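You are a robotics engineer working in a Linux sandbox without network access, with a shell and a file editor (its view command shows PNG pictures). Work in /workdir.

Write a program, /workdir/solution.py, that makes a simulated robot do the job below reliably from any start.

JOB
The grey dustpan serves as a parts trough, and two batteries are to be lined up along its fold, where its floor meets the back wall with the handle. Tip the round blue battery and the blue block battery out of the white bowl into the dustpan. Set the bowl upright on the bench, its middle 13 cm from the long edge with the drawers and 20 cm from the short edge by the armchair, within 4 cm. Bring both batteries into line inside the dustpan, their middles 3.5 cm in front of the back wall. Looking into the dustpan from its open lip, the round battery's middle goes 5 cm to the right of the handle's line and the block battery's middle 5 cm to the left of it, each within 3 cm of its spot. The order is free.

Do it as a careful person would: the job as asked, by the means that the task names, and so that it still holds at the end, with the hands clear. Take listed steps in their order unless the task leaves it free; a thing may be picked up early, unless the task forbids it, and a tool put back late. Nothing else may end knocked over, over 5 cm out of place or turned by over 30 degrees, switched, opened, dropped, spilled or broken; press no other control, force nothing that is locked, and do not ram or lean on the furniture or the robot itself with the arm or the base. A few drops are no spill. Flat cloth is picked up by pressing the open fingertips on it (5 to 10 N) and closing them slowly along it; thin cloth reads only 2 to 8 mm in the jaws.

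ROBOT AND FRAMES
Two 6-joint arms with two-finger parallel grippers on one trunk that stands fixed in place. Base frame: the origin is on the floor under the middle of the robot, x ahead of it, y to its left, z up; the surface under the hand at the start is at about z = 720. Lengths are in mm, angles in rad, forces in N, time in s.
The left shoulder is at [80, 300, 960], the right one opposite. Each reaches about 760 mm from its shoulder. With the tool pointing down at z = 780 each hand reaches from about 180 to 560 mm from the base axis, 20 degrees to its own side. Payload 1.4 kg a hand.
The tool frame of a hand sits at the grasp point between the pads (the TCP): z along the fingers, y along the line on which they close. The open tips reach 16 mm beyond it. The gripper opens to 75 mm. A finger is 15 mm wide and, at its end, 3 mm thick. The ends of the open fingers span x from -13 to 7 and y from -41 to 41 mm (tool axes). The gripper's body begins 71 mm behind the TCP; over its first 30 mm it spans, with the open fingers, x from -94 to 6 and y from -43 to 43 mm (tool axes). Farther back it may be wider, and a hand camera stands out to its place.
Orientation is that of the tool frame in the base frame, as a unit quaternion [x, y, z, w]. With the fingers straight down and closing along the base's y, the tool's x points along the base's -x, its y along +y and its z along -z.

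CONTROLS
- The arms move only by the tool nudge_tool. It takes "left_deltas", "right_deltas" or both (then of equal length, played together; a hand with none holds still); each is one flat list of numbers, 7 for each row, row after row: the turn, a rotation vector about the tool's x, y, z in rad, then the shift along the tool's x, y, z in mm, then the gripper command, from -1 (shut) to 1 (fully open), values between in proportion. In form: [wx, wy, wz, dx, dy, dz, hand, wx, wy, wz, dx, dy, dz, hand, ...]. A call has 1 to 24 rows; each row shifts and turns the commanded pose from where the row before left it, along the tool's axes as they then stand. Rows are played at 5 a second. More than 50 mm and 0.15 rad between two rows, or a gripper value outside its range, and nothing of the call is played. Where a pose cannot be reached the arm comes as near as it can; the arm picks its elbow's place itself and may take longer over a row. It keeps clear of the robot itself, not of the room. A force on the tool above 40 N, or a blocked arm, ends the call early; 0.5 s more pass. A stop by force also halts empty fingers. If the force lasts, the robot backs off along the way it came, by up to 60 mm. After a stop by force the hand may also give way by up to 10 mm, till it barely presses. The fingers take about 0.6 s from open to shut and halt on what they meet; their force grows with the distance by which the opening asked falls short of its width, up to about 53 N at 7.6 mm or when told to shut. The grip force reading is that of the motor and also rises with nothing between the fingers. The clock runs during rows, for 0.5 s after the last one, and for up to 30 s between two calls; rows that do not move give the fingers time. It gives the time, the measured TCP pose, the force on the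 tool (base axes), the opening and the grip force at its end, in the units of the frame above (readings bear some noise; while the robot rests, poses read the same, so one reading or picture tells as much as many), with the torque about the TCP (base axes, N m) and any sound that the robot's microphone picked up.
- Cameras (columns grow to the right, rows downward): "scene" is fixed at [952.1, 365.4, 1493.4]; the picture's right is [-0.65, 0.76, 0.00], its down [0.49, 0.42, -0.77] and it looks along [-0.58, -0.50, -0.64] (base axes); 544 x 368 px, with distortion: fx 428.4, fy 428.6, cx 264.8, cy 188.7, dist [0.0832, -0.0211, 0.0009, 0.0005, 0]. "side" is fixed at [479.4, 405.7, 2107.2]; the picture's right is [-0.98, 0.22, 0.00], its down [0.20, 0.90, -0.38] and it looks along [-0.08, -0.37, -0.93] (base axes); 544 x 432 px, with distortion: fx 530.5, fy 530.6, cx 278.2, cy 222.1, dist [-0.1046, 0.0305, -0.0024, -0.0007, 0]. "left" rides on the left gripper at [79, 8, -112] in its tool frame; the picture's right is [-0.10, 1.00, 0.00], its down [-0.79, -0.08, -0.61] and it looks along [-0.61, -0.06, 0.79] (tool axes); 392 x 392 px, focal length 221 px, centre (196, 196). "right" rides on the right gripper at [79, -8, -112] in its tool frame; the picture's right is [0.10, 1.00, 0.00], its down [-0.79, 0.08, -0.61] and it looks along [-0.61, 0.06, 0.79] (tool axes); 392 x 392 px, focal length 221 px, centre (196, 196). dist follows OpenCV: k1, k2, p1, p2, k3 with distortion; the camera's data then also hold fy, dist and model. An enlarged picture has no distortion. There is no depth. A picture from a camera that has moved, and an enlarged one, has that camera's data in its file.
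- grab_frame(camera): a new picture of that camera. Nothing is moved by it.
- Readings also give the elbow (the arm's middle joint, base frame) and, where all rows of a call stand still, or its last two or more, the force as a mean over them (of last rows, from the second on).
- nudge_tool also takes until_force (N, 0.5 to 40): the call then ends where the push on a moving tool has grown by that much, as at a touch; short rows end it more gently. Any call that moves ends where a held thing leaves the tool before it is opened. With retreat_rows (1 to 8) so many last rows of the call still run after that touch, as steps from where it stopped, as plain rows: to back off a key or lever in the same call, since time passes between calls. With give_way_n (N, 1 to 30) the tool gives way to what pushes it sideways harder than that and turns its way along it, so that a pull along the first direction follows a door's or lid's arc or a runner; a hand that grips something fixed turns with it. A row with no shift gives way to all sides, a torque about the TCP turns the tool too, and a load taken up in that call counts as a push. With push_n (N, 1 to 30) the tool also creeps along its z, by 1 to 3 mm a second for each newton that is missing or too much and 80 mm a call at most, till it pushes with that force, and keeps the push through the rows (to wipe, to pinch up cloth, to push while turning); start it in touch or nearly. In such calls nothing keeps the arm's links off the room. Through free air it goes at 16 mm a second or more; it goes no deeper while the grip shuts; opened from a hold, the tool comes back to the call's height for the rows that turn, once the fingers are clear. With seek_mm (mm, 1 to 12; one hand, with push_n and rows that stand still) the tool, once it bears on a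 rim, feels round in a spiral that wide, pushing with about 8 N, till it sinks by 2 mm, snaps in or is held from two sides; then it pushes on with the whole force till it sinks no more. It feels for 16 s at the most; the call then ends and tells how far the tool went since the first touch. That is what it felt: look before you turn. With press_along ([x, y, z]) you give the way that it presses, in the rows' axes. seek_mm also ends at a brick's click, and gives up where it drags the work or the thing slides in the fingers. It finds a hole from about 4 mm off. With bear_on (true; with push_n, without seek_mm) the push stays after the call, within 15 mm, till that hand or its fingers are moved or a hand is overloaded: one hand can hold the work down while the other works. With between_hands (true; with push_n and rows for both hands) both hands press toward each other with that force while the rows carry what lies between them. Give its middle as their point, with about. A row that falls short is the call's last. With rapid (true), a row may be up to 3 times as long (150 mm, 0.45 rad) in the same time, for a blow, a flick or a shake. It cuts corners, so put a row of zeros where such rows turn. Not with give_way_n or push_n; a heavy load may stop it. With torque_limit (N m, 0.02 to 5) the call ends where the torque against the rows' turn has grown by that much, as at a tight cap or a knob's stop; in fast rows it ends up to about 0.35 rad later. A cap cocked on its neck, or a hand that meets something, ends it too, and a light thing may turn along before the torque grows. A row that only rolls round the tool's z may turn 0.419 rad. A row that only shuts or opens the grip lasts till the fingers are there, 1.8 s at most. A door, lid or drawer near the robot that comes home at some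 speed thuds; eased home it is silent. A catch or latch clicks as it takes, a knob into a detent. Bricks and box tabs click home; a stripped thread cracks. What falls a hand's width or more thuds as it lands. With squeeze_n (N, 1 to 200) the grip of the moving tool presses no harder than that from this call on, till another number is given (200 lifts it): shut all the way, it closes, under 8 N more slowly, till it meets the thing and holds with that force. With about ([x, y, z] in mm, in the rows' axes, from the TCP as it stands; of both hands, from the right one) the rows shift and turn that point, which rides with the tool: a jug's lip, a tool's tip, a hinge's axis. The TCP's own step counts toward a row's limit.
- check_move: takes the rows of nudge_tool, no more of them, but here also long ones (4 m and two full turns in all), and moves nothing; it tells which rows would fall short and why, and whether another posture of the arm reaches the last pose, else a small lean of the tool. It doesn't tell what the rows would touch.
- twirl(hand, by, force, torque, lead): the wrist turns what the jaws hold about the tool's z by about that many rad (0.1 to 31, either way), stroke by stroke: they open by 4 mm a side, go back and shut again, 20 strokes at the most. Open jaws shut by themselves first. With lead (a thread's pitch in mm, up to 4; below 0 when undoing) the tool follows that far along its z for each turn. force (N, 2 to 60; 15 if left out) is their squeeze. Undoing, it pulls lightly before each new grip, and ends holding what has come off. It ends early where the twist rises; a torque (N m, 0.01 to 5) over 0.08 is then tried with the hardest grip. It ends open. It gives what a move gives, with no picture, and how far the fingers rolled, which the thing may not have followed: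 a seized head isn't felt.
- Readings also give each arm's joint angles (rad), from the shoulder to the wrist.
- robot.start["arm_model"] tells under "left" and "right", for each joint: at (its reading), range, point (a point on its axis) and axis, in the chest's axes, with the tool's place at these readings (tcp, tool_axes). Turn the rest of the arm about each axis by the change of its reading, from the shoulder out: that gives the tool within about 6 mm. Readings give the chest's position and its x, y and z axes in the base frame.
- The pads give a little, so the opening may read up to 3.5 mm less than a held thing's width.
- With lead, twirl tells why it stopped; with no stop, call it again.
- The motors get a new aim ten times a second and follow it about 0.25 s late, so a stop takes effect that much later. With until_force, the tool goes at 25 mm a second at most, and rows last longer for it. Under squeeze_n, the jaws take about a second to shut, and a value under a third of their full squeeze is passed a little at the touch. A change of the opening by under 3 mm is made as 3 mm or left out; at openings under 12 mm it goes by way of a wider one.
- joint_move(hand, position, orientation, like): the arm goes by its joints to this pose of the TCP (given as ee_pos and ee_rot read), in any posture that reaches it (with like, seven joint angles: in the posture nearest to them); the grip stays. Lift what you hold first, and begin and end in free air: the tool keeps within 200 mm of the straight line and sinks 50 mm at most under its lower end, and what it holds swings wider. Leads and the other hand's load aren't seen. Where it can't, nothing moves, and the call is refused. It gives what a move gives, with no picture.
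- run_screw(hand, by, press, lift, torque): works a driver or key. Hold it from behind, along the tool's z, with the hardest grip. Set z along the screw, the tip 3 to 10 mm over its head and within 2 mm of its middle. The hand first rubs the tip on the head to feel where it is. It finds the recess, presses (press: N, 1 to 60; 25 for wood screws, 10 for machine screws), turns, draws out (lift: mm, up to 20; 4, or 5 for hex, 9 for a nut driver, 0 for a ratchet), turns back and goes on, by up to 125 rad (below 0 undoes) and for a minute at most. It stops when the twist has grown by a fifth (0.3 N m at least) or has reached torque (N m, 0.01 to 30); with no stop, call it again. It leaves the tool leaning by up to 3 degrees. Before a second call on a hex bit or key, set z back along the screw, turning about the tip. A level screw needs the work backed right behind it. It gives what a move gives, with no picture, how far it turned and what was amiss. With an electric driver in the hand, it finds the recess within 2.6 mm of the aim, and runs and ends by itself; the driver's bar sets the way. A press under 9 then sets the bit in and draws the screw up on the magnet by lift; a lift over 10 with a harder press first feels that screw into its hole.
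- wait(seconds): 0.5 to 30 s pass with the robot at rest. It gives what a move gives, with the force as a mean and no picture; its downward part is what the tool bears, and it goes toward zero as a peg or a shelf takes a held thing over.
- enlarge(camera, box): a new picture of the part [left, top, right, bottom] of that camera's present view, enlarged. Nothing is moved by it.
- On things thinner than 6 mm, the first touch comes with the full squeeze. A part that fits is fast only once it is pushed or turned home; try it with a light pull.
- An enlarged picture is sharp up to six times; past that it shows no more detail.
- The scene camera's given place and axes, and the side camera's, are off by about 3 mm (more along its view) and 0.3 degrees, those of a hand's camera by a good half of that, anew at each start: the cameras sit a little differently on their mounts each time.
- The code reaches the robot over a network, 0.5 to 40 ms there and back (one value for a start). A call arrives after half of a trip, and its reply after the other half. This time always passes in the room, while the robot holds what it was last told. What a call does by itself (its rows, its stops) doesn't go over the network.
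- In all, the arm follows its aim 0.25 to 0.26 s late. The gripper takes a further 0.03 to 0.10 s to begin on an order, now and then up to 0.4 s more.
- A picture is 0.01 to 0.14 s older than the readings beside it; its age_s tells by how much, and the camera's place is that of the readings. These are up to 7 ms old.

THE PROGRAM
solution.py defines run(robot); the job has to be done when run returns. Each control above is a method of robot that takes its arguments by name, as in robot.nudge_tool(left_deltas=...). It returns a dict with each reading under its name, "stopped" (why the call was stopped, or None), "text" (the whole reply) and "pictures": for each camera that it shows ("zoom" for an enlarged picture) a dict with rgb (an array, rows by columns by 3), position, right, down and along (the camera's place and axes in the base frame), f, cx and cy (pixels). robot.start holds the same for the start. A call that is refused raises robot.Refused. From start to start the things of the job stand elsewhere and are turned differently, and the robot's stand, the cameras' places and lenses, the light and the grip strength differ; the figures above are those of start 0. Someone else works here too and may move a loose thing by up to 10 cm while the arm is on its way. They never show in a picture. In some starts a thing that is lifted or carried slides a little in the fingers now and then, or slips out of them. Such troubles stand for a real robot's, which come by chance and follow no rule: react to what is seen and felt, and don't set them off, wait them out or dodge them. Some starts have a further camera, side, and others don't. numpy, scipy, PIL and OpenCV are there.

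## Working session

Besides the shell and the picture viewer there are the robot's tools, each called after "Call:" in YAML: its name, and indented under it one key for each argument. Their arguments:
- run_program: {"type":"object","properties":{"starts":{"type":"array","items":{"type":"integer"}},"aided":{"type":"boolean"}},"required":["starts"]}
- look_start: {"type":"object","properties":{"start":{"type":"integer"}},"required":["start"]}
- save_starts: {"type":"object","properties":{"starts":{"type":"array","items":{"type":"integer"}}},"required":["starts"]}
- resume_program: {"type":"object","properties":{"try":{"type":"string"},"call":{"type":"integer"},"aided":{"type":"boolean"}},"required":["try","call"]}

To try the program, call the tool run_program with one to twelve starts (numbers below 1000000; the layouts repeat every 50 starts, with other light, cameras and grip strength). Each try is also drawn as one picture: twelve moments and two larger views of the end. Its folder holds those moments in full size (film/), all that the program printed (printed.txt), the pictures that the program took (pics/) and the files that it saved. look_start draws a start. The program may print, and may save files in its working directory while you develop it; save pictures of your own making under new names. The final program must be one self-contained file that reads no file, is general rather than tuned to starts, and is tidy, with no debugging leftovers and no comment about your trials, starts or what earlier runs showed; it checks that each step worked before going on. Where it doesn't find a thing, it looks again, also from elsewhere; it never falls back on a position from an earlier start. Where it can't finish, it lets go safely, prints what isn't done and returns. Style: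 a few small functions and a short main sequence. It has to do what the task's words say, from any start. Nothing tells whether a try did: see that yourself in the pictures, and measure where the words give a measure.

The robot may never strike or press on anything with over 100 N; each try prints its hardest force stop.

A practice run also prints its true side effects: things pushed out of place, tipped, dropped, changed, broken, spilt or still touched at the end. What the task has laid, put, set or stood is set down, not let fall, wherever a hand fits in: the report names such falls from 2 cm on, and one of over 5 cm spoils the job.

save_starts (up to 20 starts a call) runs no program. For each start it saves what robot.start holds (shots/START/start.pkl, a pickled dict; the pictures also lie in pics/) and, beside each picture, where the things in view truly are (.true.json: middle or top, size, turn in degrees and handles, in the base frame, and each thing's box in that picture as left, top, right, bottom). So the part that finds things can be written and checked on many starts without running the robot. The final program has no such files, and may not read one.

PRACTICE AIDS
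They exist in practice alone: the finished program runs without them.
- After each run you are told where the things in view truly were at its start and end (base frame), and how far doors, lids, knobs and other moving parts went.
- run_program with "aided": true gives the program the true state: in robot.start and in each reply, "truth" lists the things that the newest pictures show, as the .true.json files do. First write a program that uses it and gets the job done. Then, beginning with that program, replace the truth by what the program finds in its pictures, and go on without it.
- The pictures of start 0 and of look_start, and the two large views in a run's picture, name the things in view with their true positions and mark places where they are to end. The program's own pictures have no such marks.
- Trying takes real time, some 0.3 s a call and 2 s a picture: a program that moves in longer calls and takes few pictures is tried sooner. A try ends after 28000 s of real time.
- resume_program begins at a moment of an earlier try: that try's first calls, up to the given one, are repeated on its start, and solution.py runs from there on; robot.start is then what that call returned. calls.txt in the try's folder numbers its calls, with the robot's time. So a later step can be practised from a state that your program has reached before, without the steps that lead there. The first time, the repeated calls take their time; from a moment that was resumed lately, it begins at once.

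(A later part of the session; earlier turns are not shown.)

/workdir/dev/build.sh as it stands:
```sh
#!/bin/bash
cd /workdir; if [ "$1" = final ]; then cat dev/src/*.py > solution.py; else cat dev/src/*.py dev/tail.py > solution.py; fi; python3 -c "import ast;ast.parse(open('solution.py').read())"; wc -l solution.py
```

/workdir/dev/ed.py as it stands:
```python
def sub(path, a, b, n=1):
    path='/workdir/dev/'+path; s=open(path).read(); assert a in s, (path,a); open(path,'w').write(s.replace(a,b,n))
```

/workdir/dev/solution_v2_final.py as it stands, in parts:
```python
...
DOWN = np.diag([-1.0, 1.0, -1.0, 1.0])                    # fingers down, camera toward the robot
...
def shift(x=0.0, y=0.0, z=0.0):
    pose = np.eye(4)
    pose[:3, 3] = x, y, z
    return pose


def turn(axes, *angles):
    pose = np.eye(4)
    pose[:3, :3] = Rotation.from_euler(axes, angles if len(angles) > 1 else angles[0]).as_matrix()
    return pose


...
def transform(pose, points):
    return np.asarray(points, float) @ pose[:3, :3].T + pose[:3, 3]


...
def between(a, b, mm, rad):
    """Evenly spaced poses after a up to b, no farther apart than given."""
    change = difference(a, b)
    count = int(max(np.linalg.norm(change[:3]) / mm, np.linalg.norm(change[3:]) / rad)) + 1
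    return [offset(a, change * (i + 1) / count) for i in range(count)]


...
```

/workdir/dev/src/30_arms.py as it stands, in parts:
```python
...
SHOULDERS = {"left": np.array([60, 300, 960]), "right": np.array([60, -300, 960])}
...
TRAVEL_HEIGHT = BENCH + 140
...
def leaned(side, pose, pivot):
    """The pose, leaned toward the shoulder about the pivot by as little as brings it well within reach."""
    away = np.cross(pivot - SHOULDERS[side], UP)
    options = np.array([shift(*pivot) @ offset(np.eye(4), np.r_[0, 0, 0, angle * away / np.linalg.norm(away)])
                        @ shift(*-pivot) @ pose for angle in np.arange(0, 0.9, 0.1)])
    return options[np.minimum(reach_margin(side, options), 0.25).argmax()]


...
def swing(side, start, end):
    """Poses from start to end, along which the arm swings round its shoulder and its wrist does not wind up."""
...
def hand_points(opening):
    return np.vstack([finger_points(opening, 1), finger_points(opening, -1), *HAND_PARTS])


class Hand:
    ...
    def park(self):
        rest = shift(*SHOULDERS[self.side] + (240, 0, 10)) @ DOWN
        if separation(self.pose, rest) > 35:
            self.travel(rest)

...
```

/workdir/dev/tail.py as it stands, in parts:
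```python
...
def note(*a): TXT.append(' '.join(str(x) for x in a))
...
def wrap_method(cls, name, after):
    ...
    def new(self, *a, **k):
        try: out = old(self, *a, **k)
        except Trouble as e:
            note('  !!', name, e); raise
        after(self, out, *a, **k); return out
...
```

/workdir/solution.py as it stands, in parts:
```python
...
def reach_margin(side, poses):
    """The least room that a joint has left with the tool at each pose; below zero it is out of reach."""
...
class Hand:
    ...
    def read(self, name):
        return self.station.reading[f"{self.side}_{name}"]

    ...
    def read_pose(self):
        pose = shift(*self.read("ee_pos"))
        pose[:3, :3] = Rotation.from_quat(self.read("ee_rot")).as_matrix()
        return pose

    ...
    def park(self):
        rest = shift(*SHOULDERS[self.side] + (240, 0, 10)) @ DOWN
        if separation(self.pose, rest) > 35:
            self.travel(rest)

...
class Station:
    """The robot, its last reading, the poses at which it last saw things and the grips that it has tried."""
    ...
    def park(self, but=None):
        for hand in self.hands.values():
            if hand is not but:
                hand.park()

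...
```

Call:
run_program:
  starts: [514]
  aided: true

```text
start 514: the program ran to its end; ended at 103 s after 73 calls; force stops 0; side effects: none; picture: runs/041_start514/film.png
truly, at the start (base frame, mm): bowl middle [383.0, 53.0, 751.0], turned -173.0 degrees; dustpan middle [410.0, -308.0, 752.0], turned 90.0 degrees; aa battery middle [385.0, 33.0, 732.0], turned -173.0 degrees; dustpan top [410.0, -270.0, 725.0], turned 90.0 degrees; block battery middle [381.0, 68.0, 749.0], turned -173.0 degrees
truly, at the end (base frame, mm): bowl middle [394.0, 17.0, 751.0], turned 74.0 degrees; dustpan middle [410.0, -308.0, 752.0], turned 90.0 degrees; aa battery middle [392.0, -231.0, 731.0], turned -15.0 degrees; dustpan top [410.0, -270.0, 725.0], turned 90.0 degrees; block battery middle [410.0, -277.0, 732.0], turned 13.0 degrees; left bench drawer middle [448.0, 118.0, 586.0], slid to 0.0 (shut 0.0, open 330.0); towel middle [653.0, -91.0, 730.0], its own corners [[752.0, -4.0, 724.0], [768.0, -152.0, 723.0], [557.0, -177.0, 723.0], [533.0, -78.0, 724.0]], 43% lying open; speaker housing middle [728.0, 105.0, 733.0], turned -150.0 degrees
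truly, parts that move: middle bench drawer slides from 0 (shut) to 330 (open) mm: 0 at the start, 0 to 0 on the way, 0 at the end; left bench drawer slides from 0 (shut) to 330 (open) mm: 0 at the start, 0 to 0 on the way, 0 at the end
tip_batteries: the right arm does not reach
tip_batteries: the right arm does not reach
tip_batteries: the right arm does not reach
tip_batteries: the right arm does not reach
tip_batteries: the right arm does not reach
tip_batteries: the right arm does not reach
tip_batteries: the right arm does not reach
tip_batteries: the right arm does not reach
tip_batteries: the right arm does not reach
withdraw: the right arm does not reach
withdraw: the right arm does not reach
withdraw: the right arm does not reach
Not done: tipping the batteries into the dustpan; lining the batteries up; setting the bowl on its spot; drawing the hands back
```

```bash
cd /workdir/dev; awk '/^> set_bowl_down/{c++} c>=1' ../runs/041_start514/log.txt | head -42 | cut -c1-140; tail -22 ../runs/041_start514/calls.txt | tr '\n' ';'
```

```text
> set_bowl_down
      r t=71.6 [ 425. -260.  916.] err [ 0. -0. -7.] [ 0.  1. -0.] lag [ -1.   1. -13.] F [-0.  0. -3.] w 3.0 m 0.17
      r t=72.7 [ 425. -260.  916.] err [-0. -0. -0.] [0. 0. 0.] lag [ -1.   0. -13.] F [ 1.  1. -4.] w 3.0 m 0.16
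      r t=74.6 [ 423. -196.  921.] err [-0. -2.  5.] [ 2. -0. -0.] lag [-1. -1. -9.] F [ 1.  0. -3.] w 3.0 m 0.30
      r t=76.5 [ 413. -136.  913.] err [-3. -1. -1.] [-0.  0.  0.] lag [-4. -2. -9.] F [-2.  0. -4.] w 3.0 m 0.66
      r t=78.4 [401. -74. 887.] err [-1. -1.  2.] [ 0.  0. -0.] lag [-6. -3. -7.] F [-2. -0. -3.] w 3.0 m 0.89
      r t=80.4 [387. -14. 851.] err [ 0. -0.  4.] [ 0. -1.  0.] lag [-5. -3. -2.] F [-4. -2. -1.] w 2.6 m 1.03
      r t=82.3 [371.  41. 816.] err [1. 1. 1.] [0. 0. 0.] lag [-4. -2. -1.] F [-3. -4. -1.] w 2.3 m 1.20
      r t=84.2 [357.  89. 782.] err [1. 3. 1.] [ 1.  0. -0.] lag [-4.  2. -1.] F [-3. -6. -0.] w 2.3 m 0.70
   carried
      r t=85.1 [357.  89. 780.] err [1. 3. 2.] [ 0.  0. -0.] lag [-2.  4.  1.] F [ 0. -0. -0.] w 2.3 m 0.69
      r t=86.2 [357.  89. 768.] err [ 1. -0.  6.] [ 0. -1.  0.] lag [-2.  4.  8.] F [0. 0. 3.] w 2.3 m 0.74
      r t=87.1 [357.  89. 772.] err [ 1. -1.  2.] [-0. -0. -0.] lag [-1.  3. 10.] F [0. 1. 3.] w 2.3 m 0.74
      r t=88.1 [358.  88. 771.] err [ 1. -1.  1.] [-1. -1.  0.] lag [ 1.  3. 11.] F [-2. -4.  2.] w 2.3 m 0.74
      r t=89.0 [358.  88. 769.] err [ 1. -1.  2.] [-0. -0.  0.] lag [ 2.  2. 13.] F [-2. -4.  4.] w 2.3 m 0.74
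      r t=89.9 [358.  88. 768.] err [ 1. -0.  2.] [-0. -0.  0.] lag [ 2.  2. 14.] F [-3. -4.  4.] w 2.3 m 0.74
      r t=90.8 [358.  88. 767.] err [ 1. -0.  2.] [-0. -0. -0.] lag [ 3.  1. 17.] F [-2. -3.  5.] w 2.3 m 0.74
      r t=91.8 [358.  88. 774.] err [ 0. -0. -5.] [-0. -0.  0.] lag [ 3.  1. 11.] F [-1. -1.  4.] w 2.3 m 0.74
   touched [ 2. -1. 11.]
      open 40 -> 40.3
      r t=94.4 [344. 108. 826.] err [ -2.  -5. -18.] [-1.  1. -0.] lag [ -1.  -4. -10.] F [ 1.  1. -2.] w 40.3 m 0.53
> tip_batteries
  !! glide the right arm does not reach
> tip_batteries
  !! glide the right arm does not reach
> tip_batteries
  !! glide the right arm does not reach
> tip_batteries
  !! glide the right arm does not reach
> tip_batteries
  !! glide the right arm does not reach
> tip_batteries
  !! glide the right arm does not reach
> tip_batteries
  !! glide the right arm does not reach
> tip_batteries
  !! glide the right arm does not reach
> tip_batteries
  !! glide the right arm does not reach
  !! glide the right arm does not reach
  !! glide the right arm does not reach
  !! glide the right arm does not reach
52 85.1 s nudge_tool;53 86.2 s nudge_tool;54 87.1 s nudge_tool;55 88.1 s nudge_tool;56 89.0 s nudge_tool;57 89.9 s nudge_tool;58 90.8 s nudge_tool;59 91.8 s nudge_tool;60 92.9 s nudge_tool;61 94.4 s nudge_tool;62 95.3 s nudge_tool;63 96.1 s nudge_tool;64 96.8 s nudge_tool;65 97.5 s nudge_tool;66 98.2 s nudge_tool;67 98.9 s nudge_tool;68 99.7 s nudge_tool;69 100.4 s nudge_tool;70 101.1 s nudge_tool;71 101.8 s nudge_tool;72 102.6 s nudge_tool;73 103.3 s nudge_tool;
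```

View /workdir/runs/041_start514/film.png

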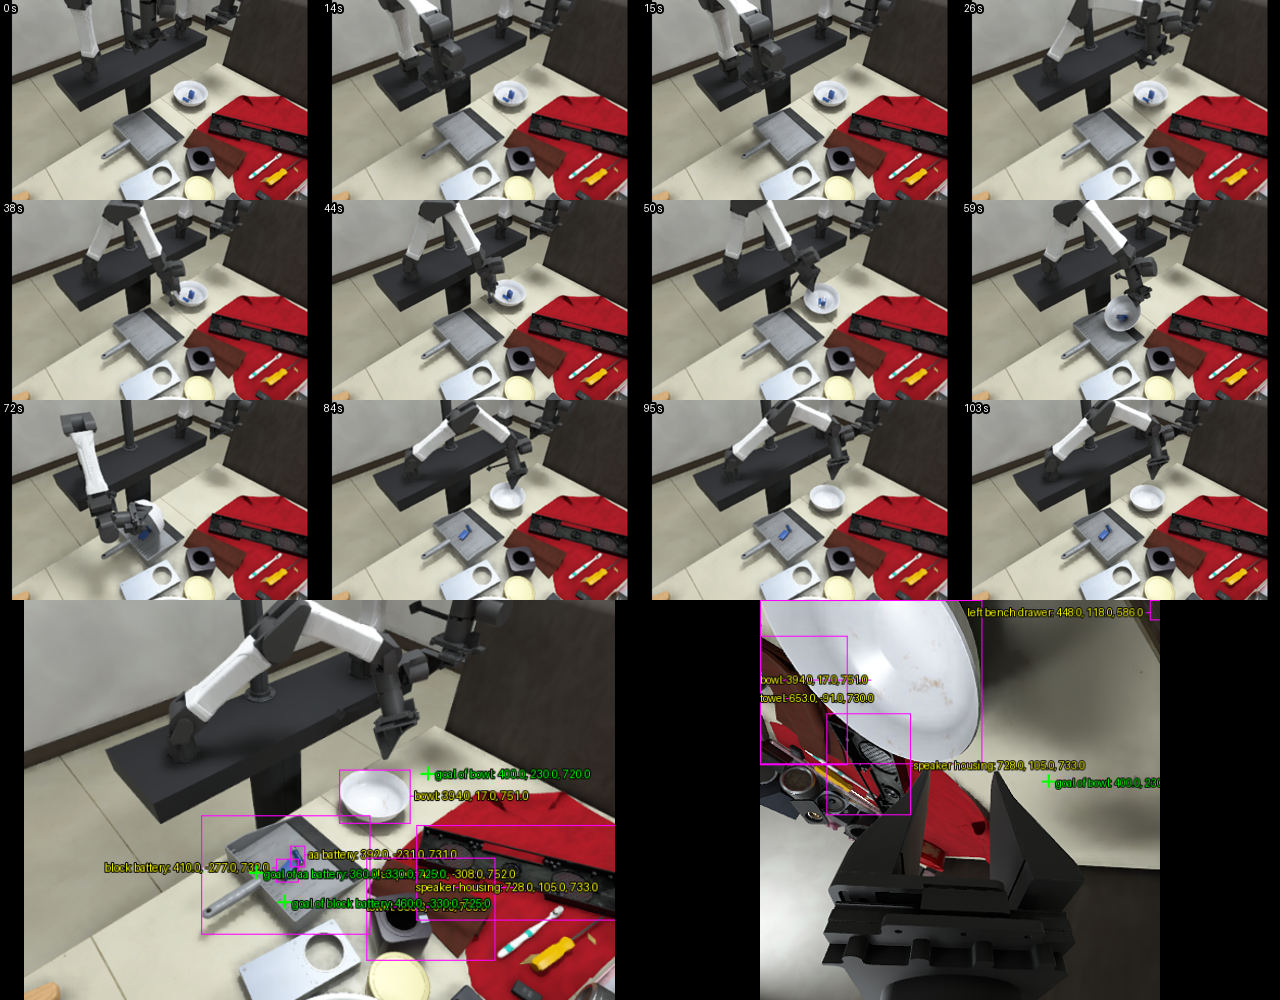

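```bash
cd /workdir/dev; cat src/*.py > ../solution.py; cat >> ../solution.py <<'E'


def run(robot):
    st = Station(robot); h = st.hands["right"]; h.grip = 0.07
    np.set_printoptions(suppress=True, precision=2)
    print(h.read_pose, h.read("elbow"), h.read("joint angles"), st.hands["left"].read_pose[:3, 3], reach_margin("right", h.read_pose))
    up = h.read_pose[:3, :3].T @ (0, 0, 30)
    print(robot.check_move(right_deltas=[0, 0, 0, *up, 0.07] * 2)["text"][:500])
    try:
        h.park()
    except Trouble as e:
        print(e, [l for l in st.reading["text"].split("\n") if "reach" in l])
E
```

```text
(no output)
```

Call:
resume_program:
  try: "041_start514"
  call: 61

```text
start 514: the program ran to its end; ended at 95 s after 2 calls; force stops 0; side effects: none; picture: runs/042_start514/film.png
truly, at the start (base frame, mm): bowl middle [383.0, 53.0, 751.0], turned -173.0 degrees; dustpan middle [410.0, -308.0, 752.0], turned 90.0 degrees; aa battery middle [385.0, 33.0, 732.0], turned -173.0 degrees; dustpan top [410.0, -270.0, 725.0], turned 90.0 degrees; block battery middle [381.0, 68.0, 749.0], turned -173.0 degrees
truly, at the end (base frame, mm): bowl middle [394.0, 17.0, 751.0], turned 74.0 degrees; dustpan middle [410.0, -308.0, 752.0], turned 90.0 degrees; aa battery middle [392.0, -231.0, 731.0], turned -15.0 degrees; dustpan top [410.0, -270.0, 725.0], turned 90.0 degrees; block battery middle [410.0, -277.0, 732.0], turned 13.0 degrees; left bench drawer middle [448.0, 118.0, 586.0], slid to 0.0 (shut 0.0, open 330.0); towel middle [653.0, -91.0, 730.0], its own corners [[752.0, -4.0, 724.0], [768.0, -152.0, 723.0], [557.0, -177.0, 723.0], [533.0, -78.0, 724.0]], 43% lying open; speaker housing middle [728.0, 105.0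, 733.0], turned -150.0 degrees
truly, parts that move: middle bench drawer slides from 0 (shut) to 330 (open) mm: 0 at the start, 0 to 0 on the way, 0 at the end; left bench drawer slides from 0 (shut) to 330 (open) mm: 0 at the start, 0 to 0 on the way, 0 at the end
[[ -0.71  -0.46   0.53 341.7 ]
 [ -0.57   0.82  -0.05 103.9 ]
 [ -0.41  -0.34  -0.85 810.7 ]
 [  0.     0.     0.     1.  ]] [167.1, -91.1, 1114.0] [1.098, 0.948, 0.0, 1.155, 0.813, 2.093, 0.443] [301.8 298.8 971.5] 0.5290652209564332
right hand would fall short: row 2 (row 2: the arm would meet the other arm; short by 29.0 mm and 0.0 rad; another posture of the arm reaches the last pose)
the right arm does not reach ['right hand out of reach, approached as far as the arm can: row 2 (row 2: the arm would meet the other arm; short by 20.0 mm and 0.0 rad)']
```

```bash
cd /workdir/dev; python - <<'E'
from ed import sub
sub('src/30_arms.py','''        rest = shift(*SHOULDERS[self.side] + (240, 0, 10)) @ DOWN
''','''        """Raise the hand, fingers ahead, above the room that the other arm needs."""
        rest = shift(*SHOULDERS[self.side] + (420, 0, 330)) @ turn("y", -np.pi / 2) @ DOWN
''')
sub('tail.py',"note('  !!', name, e); raise","note('  !!', name, e, *[l for l in getattr(self, 'station', self).reading['text'].split('\\n') if 'reach' in l]); raise")
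E
./build.sh; python - <<'E'
from lib import *
rest=lambda s:shift(*SHOULDERS[s]+(420,0,330))@turn('y',-np.pi/2)@DOWN
print(reach_margin('left',rest('left')))
rng=np.random.default_rng(0); out=[]
for k in range(1500):
    a=rng.uniform(-1.3,1.3); r=rng.uniform(200,600)
    p=shift(*SHOULDERS['left'])@turn('z',a)@shift(r,0,rng.uniform(-180,60))@turn('z',rng.uniform(-1.9,1.9))@turn('xy',*rng.uniform(-.6,.6,2))@DOWN
    if reach_margin('left',p)<.1: continue
    st=shift(z=max(TRAVEL_HEIGHT-p[2,3],0))@p; w=[p]+[leaned('left',q,q[:3,3]) for q in swing('left',st,rest('left'))]
    P=np.array([q for x,y in zip(w,w[1:]) for q in between(x,y,15,.06)])
    out.append((reach_margin('left',P).min(),min(transform(q,hand_points(75))[:,2].min() for q in P[len(between(w[0],w[1],15,.06)):])))
out=np.array(out); print(len(out),np.percentile(out,[0,1,10,50],axis=0))
E
```

```text
1285 solution.py
1.093697502644448
817 [[  0.11 823.7 ]
 [  0.16 833.52]
 [  0.23 840.09]
 [  0.44 859.87]]
```

Call:
run_program:
  starts: [514,316,449,290]
  aided: true

```text
start 514: the program ran to its end; ended at 303 s after 207 calls; force stops 0; side effects: none; picture: runs/043_start514/film.png
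truly, at the start (base frame, mm): bowl middle [383.0, 53.0, 751.0], turned -173.0 degrees; dustpan middle [410.0, -308.0, 752.0], turned 90.0 degrees; aa battery middle [385.0, 33.0, 732.0], turned -173.0 degrees; dustpan top [410.0, -270.0, 725.0], turned 90.0 degrees; block battery middle [381.0, 68.0, 749.0], turned -173.0 degrees
truly, at the end (base frame, mm): bowl middle [403.0, 253.0, 751.0], turned 73.0 degrees; dustpan middle [410.0, -308.0, 752.0], turned 90.0 degrees; aa battery middle [362.0, -313.0, 730.0], turned -179.0 degrees; dustpan top [410.0, -270.0, 725.0], turned 90.0 degrees; block battery middle [458.0, -314.0, 732.0], turned 90.0 degrees
truly, parts that move: middle bench drawer slides from 0 (shut) to 330 (open) mm: 0 at the start, 0 to 0 on the way, 0 at the end; left bench drawer slides from 0 (shut) to 330 (open) mm: 0 at the start, 0 to 0 on the way, 0 at the end
Done.

start 316: the program ran to its end; ended at 278 s after 194 calls; force stops 0; side effects: none; picture: runs/043_start316/film.png
truly, at the start (base frame, mm): bowl middle [470.0, 108.0, 751.0], turned -106.0 degrees; dustpan middle [510.0, -208.0, 752.0], turned 90.0 degrees; aa battery middle [489.0, 102.0, 732.0], turned -106.0 degrees; dustpan top [510.0, -170.0, 725.0], turned 90.0 degrees; block battery middle [456.0, 112.0, 749.0], turned -106.0 degrees; speaker panel middle [692.0, -290.0, 732.0], turned -102.0 degrees; middle bench drawer middle [548.0, -245.0, 586.0], slid to 0.0 (shut 0.0, open 330.0); nail brush middle [440.0, -670.0, 737.0], turned -105.0 degrees; sponge middle [550.0, -680.0, 736.0]; speaker cabinet middle [765.0, -108.0, 760.0], turned -122.0 degrees
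truly, at the end (base frame, mm): bowl middle [501.0, 333.0, 751.0], turned -80.0 degrees; dustpan middle [510.0, -208.0, 752.0], turned 90.0 degrees; aa battery middle [456.0, -215.0, 730.0], turned -180.0 degrees; dustpan top [510.0, -170.0, 725.0], turned 90.0 degrees; block battery middle [557.0, -215.0, 732.0], turned -90.0 degrees
truly, parts that move: middle bench drawer slides from 0 (shut) to 330 (open) mm: 0 at the start, 0 to 0 on the way, 0 at the end; left bench drawer slides from 0 (shut) to 330 (open) mm: 0 at the start, 0 to 0 on the way, 0 at the end
Done.

start 449: the program ran to its end; ended at 326 s after 234 calls; force stops 0; side effects: none; picture: runs/043_start449/film.png
truly, at the start (base frame, mm): bowl middle [461.0, 175.0, 751.0], turned -104.0 degrees; dustpan middle [460.0, -208.0, 752.0], turned 90.0 degrees; aa battery middle [480.0, 170.0, 732.0], turned -104.0 degrees; dustpan top [460.0, -170.0, 725.0], turned 90.0 degrees; block battery middle [446.0, 179.0, 749.0], turned -104.0 degrees; speaker panel middle [642.0, -290.0, 732.0], turned -102.0 degrees; middle bench drawer middle [498.0, -245.0, 586.0], slid to 0.0 (shut 0.0, open 330.0); speaker cabinet middle [715.0, -108.0, 760.0], turned -122.0 degrees; nail brush middle [390.0, -670.0, 737.0], turned -105.0 degrees; jar lid middle [786.0, -198.0, 786.0], turned -90.0 degrees; sponge middle [500.0, -680.0, 736.0]; jar middle [786.0, -198.0, 754.0], turned -90.0 degrees
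truly, at the end (base frame, mm): bowl middle [450.0, 327.0, 751.0], turned -92.0 degrees; dustpan middle [458.0, -208.0, 752.0], turned 90.0 degrees; aa battery middle [409.0, -219.0, 730.0], turned -179.0 degrees; dustpan top [458.0, -171.0, 725.0], turned 90.0 degrees; block battery middle [506.0, -219.0, 732.0], turned -90.0 degrees
truly, parts that move: middle bench drawer slides from 0 (shut) to 330 (open) mm: 0 at the start, 0 to 0 on the way, 0 at the end; left bench drawer slides from 0 (shut) to 330 (open) mm: 0 at the start, 0 to 0 on the way, 0 at the end
Done.

start 290: the program ran to its end; ended at 448 s after 294 calls; force stops 0; side effects: none; picture: runs/043_start290/film.png
truly, at the start (base frame, mm): bowl middle [270.0, 338.0, 751.0], turned -112.0 degrees; dustpan middle [518.0, 70.0, 752.0], turned 137.0 degrees; aa battery middle [289.0, 330.0, 732.0], turned -112.0 degrees; dustpan top [490.0, 96.0, 725.0], turned 137.0 degrees; block battery middle [256.0, 344.0, 749.0], turned -112.0 degrees; towel middle [526.0, 468.0, 730.0], its own corners [[534.0, 599.0, 724.0], [651.0, 507.0, 723.0], [519.0, 340.0, 723.0], [432.0, 393.0, 724.0]], 43% lying open; nail brush middle [785.0, -233.0, 737.0], turned -60.0 degrees; speaker cabinet middle [617.0, 394.0, 760.0], turned -77.0 degrees
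truly, at the end (base frame, mm): bowl middle [108.0, 539.0, 751.0], turned 41.0 degrees; dustpan middle [518.0, 70.0, 752.0], turned 137.0 degrees; aa battery middle [482.0, 26.0, 731.0], turned -127.0 degrees; dustpan top [491.0, 96.0, 725.0], turned 137.0 degrees; block battery middle [560.0, 106.0, 732.0], turned -43.0 degrees
truly, parts that move: middle bench drawer slides from 0 (shut) to 330 (open) mm: 0 at the start, 0 to 0 on the way, 0 at the end; left bench drawer slides from 0 (shut) to 330 (open) mm: 0 at the start, 0 to 0 on the way, 0 at the end
tip_batteries: stopped in row 7 (left hand): the held thing left the tool; the commanded pose is now the measured one
put_bowl_away: the left arm cannot carry the bowl there
line_up: the round battery is no longer where it was
Done.
```

```bash
cd /workdir; ls runs | tail -8; cat runs/043_start290/printed.txt; echo; cat runs/043_start290/log.txt | cut -c1-220 | head -150
```

```text
040_start517
040_start518
041_start514
042_start514
043_start290
043_start316
043_start449
043_start514
tip_batteries: stopped in row 7 (left hand): the held thing left the tool; the commanded pose is now the measured one
put_bowl_away: the left arm cannot carry the bowl there
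line_up: the round battery is no longer where it was
Done.

> survey
      r t=4.2 [ 480. -300. 1290.] err [ 0.  1. -9.] [0. 1. 0.] lag [ 0.  1. -9.] F [ 0. -1. -1.] w 74.9 m 1.12
      l t=6.5 [ 320.  300. 1005.] err [-1.  2.  0.] [ 0. -0. -0.] lag [-1.  2.  0.] F [-2.  2. -3.] w 74.9 m 0.30
#0 look left  t=-1 bow(270,338,751|-112,0) dus(518,70,752|137,0) aa (289,330,732|-112,0) blo(256,344,749|-112,0)
   spot bench corner NOT FOUND
      l t=18.3 [  47.  422. 1006.] err [ 1. -2. -3.] [-0.  0. -0.] lag [-0.  1. -3.] F [ 1. -1. -1.] w 74.9 m 0.09
#1 look left  t=-1 bow(270,338,751|-112,0) dus(518,70,752|137,0) aa (289,330,732|-112,0) blo(256,344,749|-112,0)
   spot bench corner [-133.  584.] 43.3 err  [ 0.89  0.63 14.22] err [-0.  0. -0.] [-0.5 -0.9  0.1]
      l t=32.2 [ 480.  300. 1290.] err [-2. -1. -0.] [ 0.  1. -0.] lag [-2. -0. -3.] F [-2.  0. -1.] w 74.9 m 1.03
#2 look scene  t=-1 bow(270,338,751|-112,0) dus(518,70,752|137,0) aa (289,330,732|-112,0) blo(256,344,749|-112,0)
   spot bowl [274. 336.] 0.0 err [ 4. -2.] [0.92 0.86 7.84]
#3 look scene  t=-1 bow(270,338,751|-112,0) dus(518,70,752|137,0) aa (289,330,732|-112,0) blo(256,344,749|-112,0)
   spot dustpan [551.  42.] 136.9 err [1. 2.] [0.92 0.74 6.7 ]
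> tip_batteries
#4 look scene  t=-1 bow(270,338,751|-112,0) dus(518,70,752|137,0) aa (289,330,732|-112,0) blo(256,344,749|-112,0)
   spot bowl [275. 336.] 0.0 err [ 5. -2.] [0.92 0.86 7.84]
      l t=40.5 [471. 102. 906.] err [0. 2. 4.] [-1. -1.  0.] lag [-2.  1.  1.] F [-6.  4. -2.] w 74.9 m 0.42
#5 look left  t=-1 bow(270,338,751|-112,0) dus(518,70,752|137,0) aa (289,330,732|-112,0) blo(256,344,749|-112,0)
   spot dustpan [552.  39.] 135.7 err [ 3. -1.] [0.93 0.35 7.6 ] err [-0.  0.  4.] [-1.4 -0.4  0.4]
      l t=43.9 [279. 336. 970.] err [ 4. -3. -2.] [ 1. -0. -1.] lag [ 3. -2. -2.] F [ 2. -0.  1.] w 74.9 m 0.27
#6 look left  t=-1 bow(270,338,751|-112,0) dus(518,70,752|137,0) aa (289,330,732|-112,0) blo(256,344,749|-112,0)
   spot bowl [273. 345.] 0.0 err [3. 7.] [0.94 0.67 8.05] err [-0. -0. -0.] [-0.9 -1.8  0.4]
#7 look left [146, 20, 251, 125] t=-1 bow(270,338,751|-112,0) dus(518,70,752|137,0) aa (289,330,732|-112,0) blo(256,344,749|-112,0)
   holds True
> grip_bowl
      open 40 -> 40.1
      l t=49.6 [370. 371. 860.] err [-3.  2.  3.] [ 1. -0.  0.] lag [-2.  0.  1.] F [ 1. -0.  0.] w 40.1 m 0.27
      l t=50.7 [370. 371. 824.] err [0. 1. 2.] [-0. -0. -0.] lag [-2.  1.  3.] F [-4. -1.  1.] w 40.1 m 0.26
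#8 look left  t=-1 bow(270,338,751|-112,0) dus(518,70,752|137,0) aa (289,330,732|-112,0) blo(256,344,749|-112,0)
   spot bowl [270. 339.] 0.0 err [0. 1.] [0.92 0.62 7.9 ] err [-0. -0.  2.] [-0.8 -1.4  0.3]
      l t=51.9 [359. 363. 801.] err [4. 1. 2.] [ 0. -0. -0.] lag [2. 3. 5.] F [-0.  2.  1.] w 40.1 m 0.39
      l t=53.5 [344. 359. 758.] err [ 0. -0. -1.] [ 0. -0.  0.] lag [2. 3. 4.] F [0. 0. 1.] w 40.1 m 0.44
      open 0 -> 5.5
> watch_pan
#9 look scene  t=-1 bow(269,340,751|-115,1) dus(518,70,752|137,0) aa (284,332,733|-116,14) blo(259,344,750|-112,1)
   watch [-2.  3.] [0.92 0.73 6.69]
      l t=55.8 [347. 365. 779.] err [  1.  -1. -13.] [-0. -1. -0.] lag [-4. -3. -6.] F [ 2.  0. -4.] w 5.5 m 0.42
      l t=57.1 [347. 365. 779.] err [ 7.  3. -2.] [ 1. -2. -0.] lag [ 3.  0. -8.] F [ 2.  0. -5.] w 5.5 m 0.41
      l t=58.2 [347. 365. 779.] err [1. 2. 3.] [ 0. -0. -0.] lag [ 4.  2. -5.] F [-1.  0. -2.] w 5.5 m 0.42
   carried
> watch_pan
#10 look scene  t=-1 bow(280,354,768|-116,4) dus(518,70,752|137,0) aa (286,351,750|-116,104) blo(270,359,766|-114,4)
   watch [-2.  3.] [0.92 0.74 6.69]
      l t=59.7 [363. 361. 783.] err [-4.  1. -3.] [ 0.  1. -0.] lag [ 0.  3. -8.] F [-2.  0. -2.] w 5.5 m 0.54
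      l t=60.8 [363. 361. 783.] err [ 2.  0. -0.] [ 0. -0.  0.] lag [ 2.  4. -8.] F [ 3.  0. -3.] w 5.5 m 0.55
      l t=62.7 [407. 347. 795.] err [-1.  1.  1.] [0. 1. 0.] lag [ 1.  4. -7.] F [ 2.  2. -4.] w 5.5 m 0.85
      l t=64.6 [444. 325. 804.] err [-3. -0. -0.] [-1.  1.  0.] lag [-3.  4. -7.] F [ 3.  1. -6.] w 5.5 m 1.00
      l t=66.5 [478. 293. 825.] err [-5. -0. -4.] [ 0.  1. -0.] lag [ -8.   4. -11.] F [ 3.  2. -3.] w 5.5 m 0.92
      l t=68.4 [512. 252. 845.] err [-5.  1.  0.] [0. 1. 0.] lag [-13.   5. -10.] F [-3.  1. -1.] w 5.5 m 0.97
   carried
> watch_pan
#11 look scene  t=-1 bow(517,193,813|-31,26) dus(518,70,752|137,0) aa (515,186,789|-23,57) blo(503,157,789|-21,82)
   watch [-3.  0.] [0.88 0.41 7.03]
      l t=69.8 [517. 249. 850.] err [ 3. -1.  2.] [-1. -1.  0.] lag [-11.   4.  -8.] F [-4.  1. -2.] w 5.5 m 1.04
      l t=71.7 [531. 232. 865.] err [ 1. -1. -0.] [-0. -0. -0.] lag [-9.  3. -8.] F [-6.  2. -1.] w 5.5 m 1.22
      l t=73.6 [542. 210. 871.] err [ 2. -1.  1.] [-1. -0. -0.] lag [-7.  2. -7.] F [-4.  3. -2.] w 5.5 m 1.15
      l t=75.5 [548. 185. 881.] err [ 1. -2.  0.] [-0. -0. -0.] lag [-6.  0. -7.] F [-2.  1. -2.] w 4.1 m 1.05
  !! glide stopped in row 7 (left hand): the held thing left the tool; the commanded pose is now the measured one
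  !! carry stopped in row 7 (left hand): the held thing left the tool; the commanded pose is now the measured one
      open 25 -> 25.0
> tip_batteries
      l t=82.7 [ 480.  300. 1290.] err [  1.  -1. -10.] [0. 1. 0.] lag [  1.  -1. -10.] F [ 0. -2. -1.] w 25.0 m 1.08
#12 look scene  t=-1 bow(492,286,756|-107,10) dus(518,70,752|137,0) aa (494,88,739|-27,139) blo(459,103,733|-17,90)
   spot bowl [482. 296.] 0.0 err [-10.  10.] [0.82 0.78 7.65]
      open 75 -> 74.9
      l t=89.0 [473. 100. 906.] err [-1.  1.  9.] [-1. -1. -0.] lag [-0. -0.  3.] F [-6.  4. -1.] w 74.9 m 0.39
#13 look left  t=-1 bow(492,286,756|-107,10) dus(518,70,752|137,0) aa (494,88,739|-27,139) blo(459,103,733|-17,90)
   spot dustpan [553.  40.] 135.4 err [ 3. -0.] [0.95 0.33 7.6 ] err [-0. -0.  4.] [-1.1 -0.3  0.4]
      l t=91.7 [449. 296. 967.] err [ 3. -1. -6.] [ 1.  0. -1.] lag [ 3. -1. -4.] F [-0.  1. -0.] w 74.9 m 0.37
#14 look left  t=-1 bow(492,286,756|-107,10) dus(518,70,752|137,0) aa (494,88,739|-27,139) blo(459,103,733|-17,90)
   spot bowl [485. 317.] 0.0 err [-7. 31.] [0.95 0.69 7.22] err [-0. -1. -5.] [6.6 1.7 0.3]
#15 look left [139, 36, 235, 133] t=-1 bow(492,286,756|-107,10) dus(518,70,752|137,0) aa (494,88,739|-27,139) blo(459,103,733|-17,90)
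   holds False
> put_bowl_away
      l t=96.5 [ 38. 428. 998.] err [-4.  4.  5.] [-1.  0.  1.] lag [-0.  3.  2.] F [2. 1. 1.] w 74.9 m 0.15
#16 look left  t=-1 bow(492,286,756|-107,10) dus(518,70,752|137,0) aa (494,88,739|-27,139) blo(459,103,733|-17,90)
   spot bench corner NOT FOUND
      l t=101.2 [ 320.  300. 1005.] err [-3. -2. -3.] [-0.  0. -0.] lag [-3.  1. -1.] F [-3. -0. -3.] w 74.9 m 0.32
#17 look left  t=-1 bow(492,286,756|-107,10) dus(518,70,752|137,0) aa (494,88,739|-27,139) blo(459,103,733|-17,90)
   spot bench corner NOT FOUND
      l t=113.3 [  47.  422. 1006.] err [ 3.  1. -2.] [-1. -1. -0.] lag [-0.  2. -3.] F [ 2. -1. -3.] w 74.9 m 0.08
#18 look left  t=-1 bow(492,286,756|-107,10) dus(518,70,752|137,0) aa (494,88,739|-27,139) blo(459,103,733|-17,90)
   spot bench corner [-161.  578.] 38.8 err  [ 0.85  0.62 16.05] err [-0. -2. -5.] [6.  1.8 0.2]
      l t=125.6 [   8.  430. 1031.] err [ 1. -2.  2.] [-1. -0.  0.] lag [ 1. -0. -1.] F [ 1. -1. -2.] w 74.9 m -0.00
#19 look left  t=-1 bow(492,286,756|-107,10) dus(518,70,752|137,0) aa (494,88,739|-27,139) blo(459,103,733|-17,90)
   spot bench corner [-156.  568.] 40.2 err  [ 0.83  0.62 15.13] err [ 0. -2. -4.] [ 5.3  0.5 -0. ]
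      l t=132.7 [355. 266. 969.] err [-3.  4.  1.] [0. 1. 0.] lag [-2.  3. -0.] F [-6.  2. -2.] w 74.9 m 0.31
#20 look left  t=-1 bow(492,286,756|-107,10) dus(518,70,752|137,0) aa (494,88,739|-27,139) blo(459,103,733|-17,90)
   spot bowl [485. 319.] 0.0 err [-7. 33.] [0.94 0.65 8.75] err [ 0. -2. -4.] [ 8.2  2.  -0.2]
      l t=134.6 [441. 317. 989.] err [ 1. -3.  2.] [-0.  0. -0.] lag [-1.  0.  1.] F [-6. -2. -2.] w 74.9 m 0.31
#21 look left  t=-1 bow(492,286,756|-107,10) dus(518,70,752|137,0) aa (494,88,739|-27,139) blo(459,103,733|-17,90)
   spot bowl [483. 325.] 0.0 err [-9. 39.] [0.95 0.66 7.41] err [ 1. -2. -1.] [ 7.9  0.8 -0.2]
> grip_bowl
> put_bowl_away
      l t=139.6 [  17.  432. 1007.] err [-0.  4. -1.] [-1. -0.  0.] lag [-1.  4.  1.] F [1. 1. 1.] w 74.9 m 0.10
#22 look left  t=-1 bow(492,286,756|-107,10) dus(518,70,752|137,0) aa (494,88,739|-27,139) blo(459,103,733|-17,90)
   spot bench corner [-162.  573.] 39.0 err  [ 0.79  0.63 14.93] err [ 0. -3. -1.] [7.2 0.8 0. ]
      l t=146.1 [450. 323. 967.] err [ 0. -2.  1.] [-1. -0. -0.] lag [-1.  2.  2.] F [-6. -0. -3.] w 74.9 m 0.38
#23 look left  t=-1 bow(492,286,756|-107,10) dus(518,70,752|137,0) aa (494,88,739|-27,139) blo(459,103,733|-17,90)
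   spot bowl [484. 319.] 0.0 err [-8. 33.] [0.95 0.66 7.24] err [ 0. -2.  0.] [7.8 0.4 0.1]
      l t=148.2 [451. 318. 967.] err [ 0. -1.  1.] [0. 0. 0.] lag [-1.  1.  2.] F [-9.  0. -3.] w 74.9 m 0.35
#24 look left  t=-1 bow(492,286,756|-107,10) dus(518,70,752|137,0) aa (494,88,739|-27,139) blo(459,103,733|-17,90)
   spot bowl [485. 319.] 0.0 err [-7. 33.] [0.95 0.65 7.24] err [ 0. -2. -0.] [7.8 0.4 0.1]
> grip_bowl
      open 40 -> 40.1
      l t=152.2 [435. 232. 860.] err [ 1. -1. -4.] [-0.  1.  0.] lag [-0. -0. -1.] F [ 5. -0.  0.] w 40.1 m 0.91
      l t=153.3 [435. 232. 824.] err [2. 0. 5.] [-0. -0.  0.] lag [2. 0. 3.] F [ 0. -0.  2.] w 40.1 m 0.83
#25 look left  t=-1 bow(492,286,756|-107,10) dus(518,70,752|137,0) aa (494,88,739|-27,139) blo(459,103,733|-17,90)
   spot bowl NOT FOUND
      l t=154.9 [437. 232. 879.] err [-3.  1. -9.] [1. 2. 0.] lag [-2.  1. -6.] F [ 0.  1. -2.] w 40.1 m 0.92
      l t=155.8 [437. 232. 879.] err [ 1.  0. -0.] [ 0.  1. -0.] lag [-1.  2. -6.] F [ 2.  0. -3.] w 40.1 m 0.94
#26 look left  t=-1 bow(492,286,756|-107,10) dus(518,70,752|137,0) aa (494,88,739|-27,139) blo(459,103,733|-17,90)
   spot bowl [498. 302.] 0.0 err [ 6. 16.] [0.8  0.72 7.4 ] err [  2.  -3. -11.] [ 6.5  3.3 -0.4]
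      l t=157.4 [452. 222. 801.] err [ 6. -2. 11.] [-0. -1.  0.] lag [5. 0. 5.] F [ 1. -0.  2.] w 40.1 m 0.86
      l t=158.3 [452. 222. 801.] err [-2. -0.  0.] [-0.  0.  0.] lag [3. 0. 5.] F [1. 0. 2.] w 40.1 m 0.84
      l t=159.8 [460. 236. 758.] err [-2. -1. -1.] [0. 0. 0.] lag [ 1. -1.  4.] F [ 0. -1.  2.] w 40.1 m 0.81
      open 0 -> 5.5
> set_bowl_down
      l t=162.7 [447. 253. 789.] err [-14.  -1. -16.] [-1.  4.  0.] lag [-5. -1. -7.] F [ 0. -1. -3.] w 5.3 m 0.75
      l t=164.2 [447. 253. 789.] err [-6.  0. -4.] [-0.  2.  0.] lag [-12.  -1. -11.] F [-0.  1. -2.] w 5.3 m 0.76
      l t=165.3 [447. 253. 789.] err [ 0.  0. -0.] [-0.  1.  0.] lag [-12.  -1. -11.] F [-0.  0. -3.] w 5.3 m 0.77
      l t=167.2 [412. 216. 778.] err [ 9.  1. 11.] [-0. -2.  0.] lag [-3.  0. -0.] F [-3.  2. -0.] w 5.3 m 0.81
      l t=169.1 [380. 188. 778.] err [ 1. -0. -1.] [-0.  0.  0.] lag [-2.  0. -1.] F [-3.  2. -0.] w 5.3 m 0.91
      l t=171.0 [345. 170. 778.] err [ 2. -0.  1.] [ 0. -0.  0.] lag [ 0. -0. -0.] F [-0.  1. -1.] w 5.3 m 0.88
      l t=172.1 [333. 166. 778.] err [1. 1. 1.] [ 1.  0. -0.] lag [0. 1. 1.] F [-3.  2. -1.] w 5.3 m 0.80
   carried
      l t=173.0 [333. 166. 780.] err [ 1. -1. -0.] [0. 0. 0.] lag [ 1. -0.  0.] F [-2.  3. -1.] w 5.0 m 0.78
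      l t=174.1 [333. 166. 768.] err [ 3. -2.  6.] [-0.  0. -0.] lag [ 4. -2.  6.] F [ 3. -2.  2.] w 5.0 m 0.81
      l t=175.0 [334. 165. 771.] err [ 2. -0.  2.] [0. 0. 0.] lag [ 6. -3.  8.] F [-0. -0.  5.] w 5.0 m 0.81
      l t=175.9 [334. 165. 770.] err [ 1. -0.  2.] [ 0.  0. -0.] lag [ 7. -3. 11.] F [ 1. -2.  6.] w 5.0 m 0.81
      l t=176.8 [335. 165. 778.] err [-1.  1. -5.] [ 0.  1. -0.] lag [ 5. -2.  6.] F [-2.  0.  2.] w 5.0 m 0.80
   touched [ 1.  0. 15.]
      open 40 -> 40.3
      l t=179.4 [348. 148. 832.] err [-5.  6. -9.] [1. 2. 0.] lag [-1.  4. -5.] F [ 1.  1. -2.] w 40.1 m 0.54
> put_bowl_away
      open 75 -> 74.9
      l t=185.9 [  11.  434. 1008.] err [ 1. -4.  0.] [-2. -1.  0.] lag [ 1. -1. -3.] F [ 1. -0. -2.] w 74.9 m 0.06
#27 look left  t=-1 bow(292,211,751|-33,0) dus(518,70,752|137,0) aa (494,88,739|-27,139) blo(459,103,733|-17,90)
   spot bench corner [-154.  558.] 38.5 err  [ 0.81  0.59 14.57] err [  2.  -2. -10.] [ 6.5  2.4 -0.4]
      l t=191.7 [290. 227. 970.] err [-1.  3.  3.] [ 1.  0. -0.] lag [0. 1. 0.] F [-2.  1. -2.] w 74.9 m 0.24
#28 look left  t=-1 bow(292,211,751|-33,0) dus(518,70,752|137,0) aa (494,88,739|-27,139) blo(459,103,733|-17,90)
   spot bowl [288. 230.] 0.0 err [-4. 19.] [0.86 0.65 8.29] err [ 1. -1. -4.] [2.7 0.8 0.5]
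      l t=194.8 [293. 230. 970.] err [-1. -1. -1.] [-1.  0. -0.] lag [-1.  1. -1.] F [-3.  1. -1.] w 74.9 m 0.25
#29 look left  t=-1 bow(292,211,751|-33,0) dus(518,70,752|137,0) aa (494,88,739|-27,139) blo(459,103,733|-17,90)
   spot bowl [294. 220.] 0.0 err [2. 9.] [0.95 0.67 7.67] err [ 1. -0.  1.] [ 0.2 -0.6  0.5]
> grip_bowl
      open 40 -> 40.1
      l t=199.5 [391. 193. 860.] err [1. 0. 2.] [-0. -0.  0.] lag [0. 1. 1.] F [-1.  2.  0.] w 40.1 m 0.33
      l t=200.7 [391. 193. 824.] err [1. 0. 0.] [ 0. -0.  0.] lag [2. 1. 2.] F [-5.  3.  0.] w 40.1 m 0.19
#30 look left  t=-1 bow(292,211,751|-33,0) dus(518,70,752|137,0) aa (494,88,739|-27,139) blo(459,103,733|-17,90)
```

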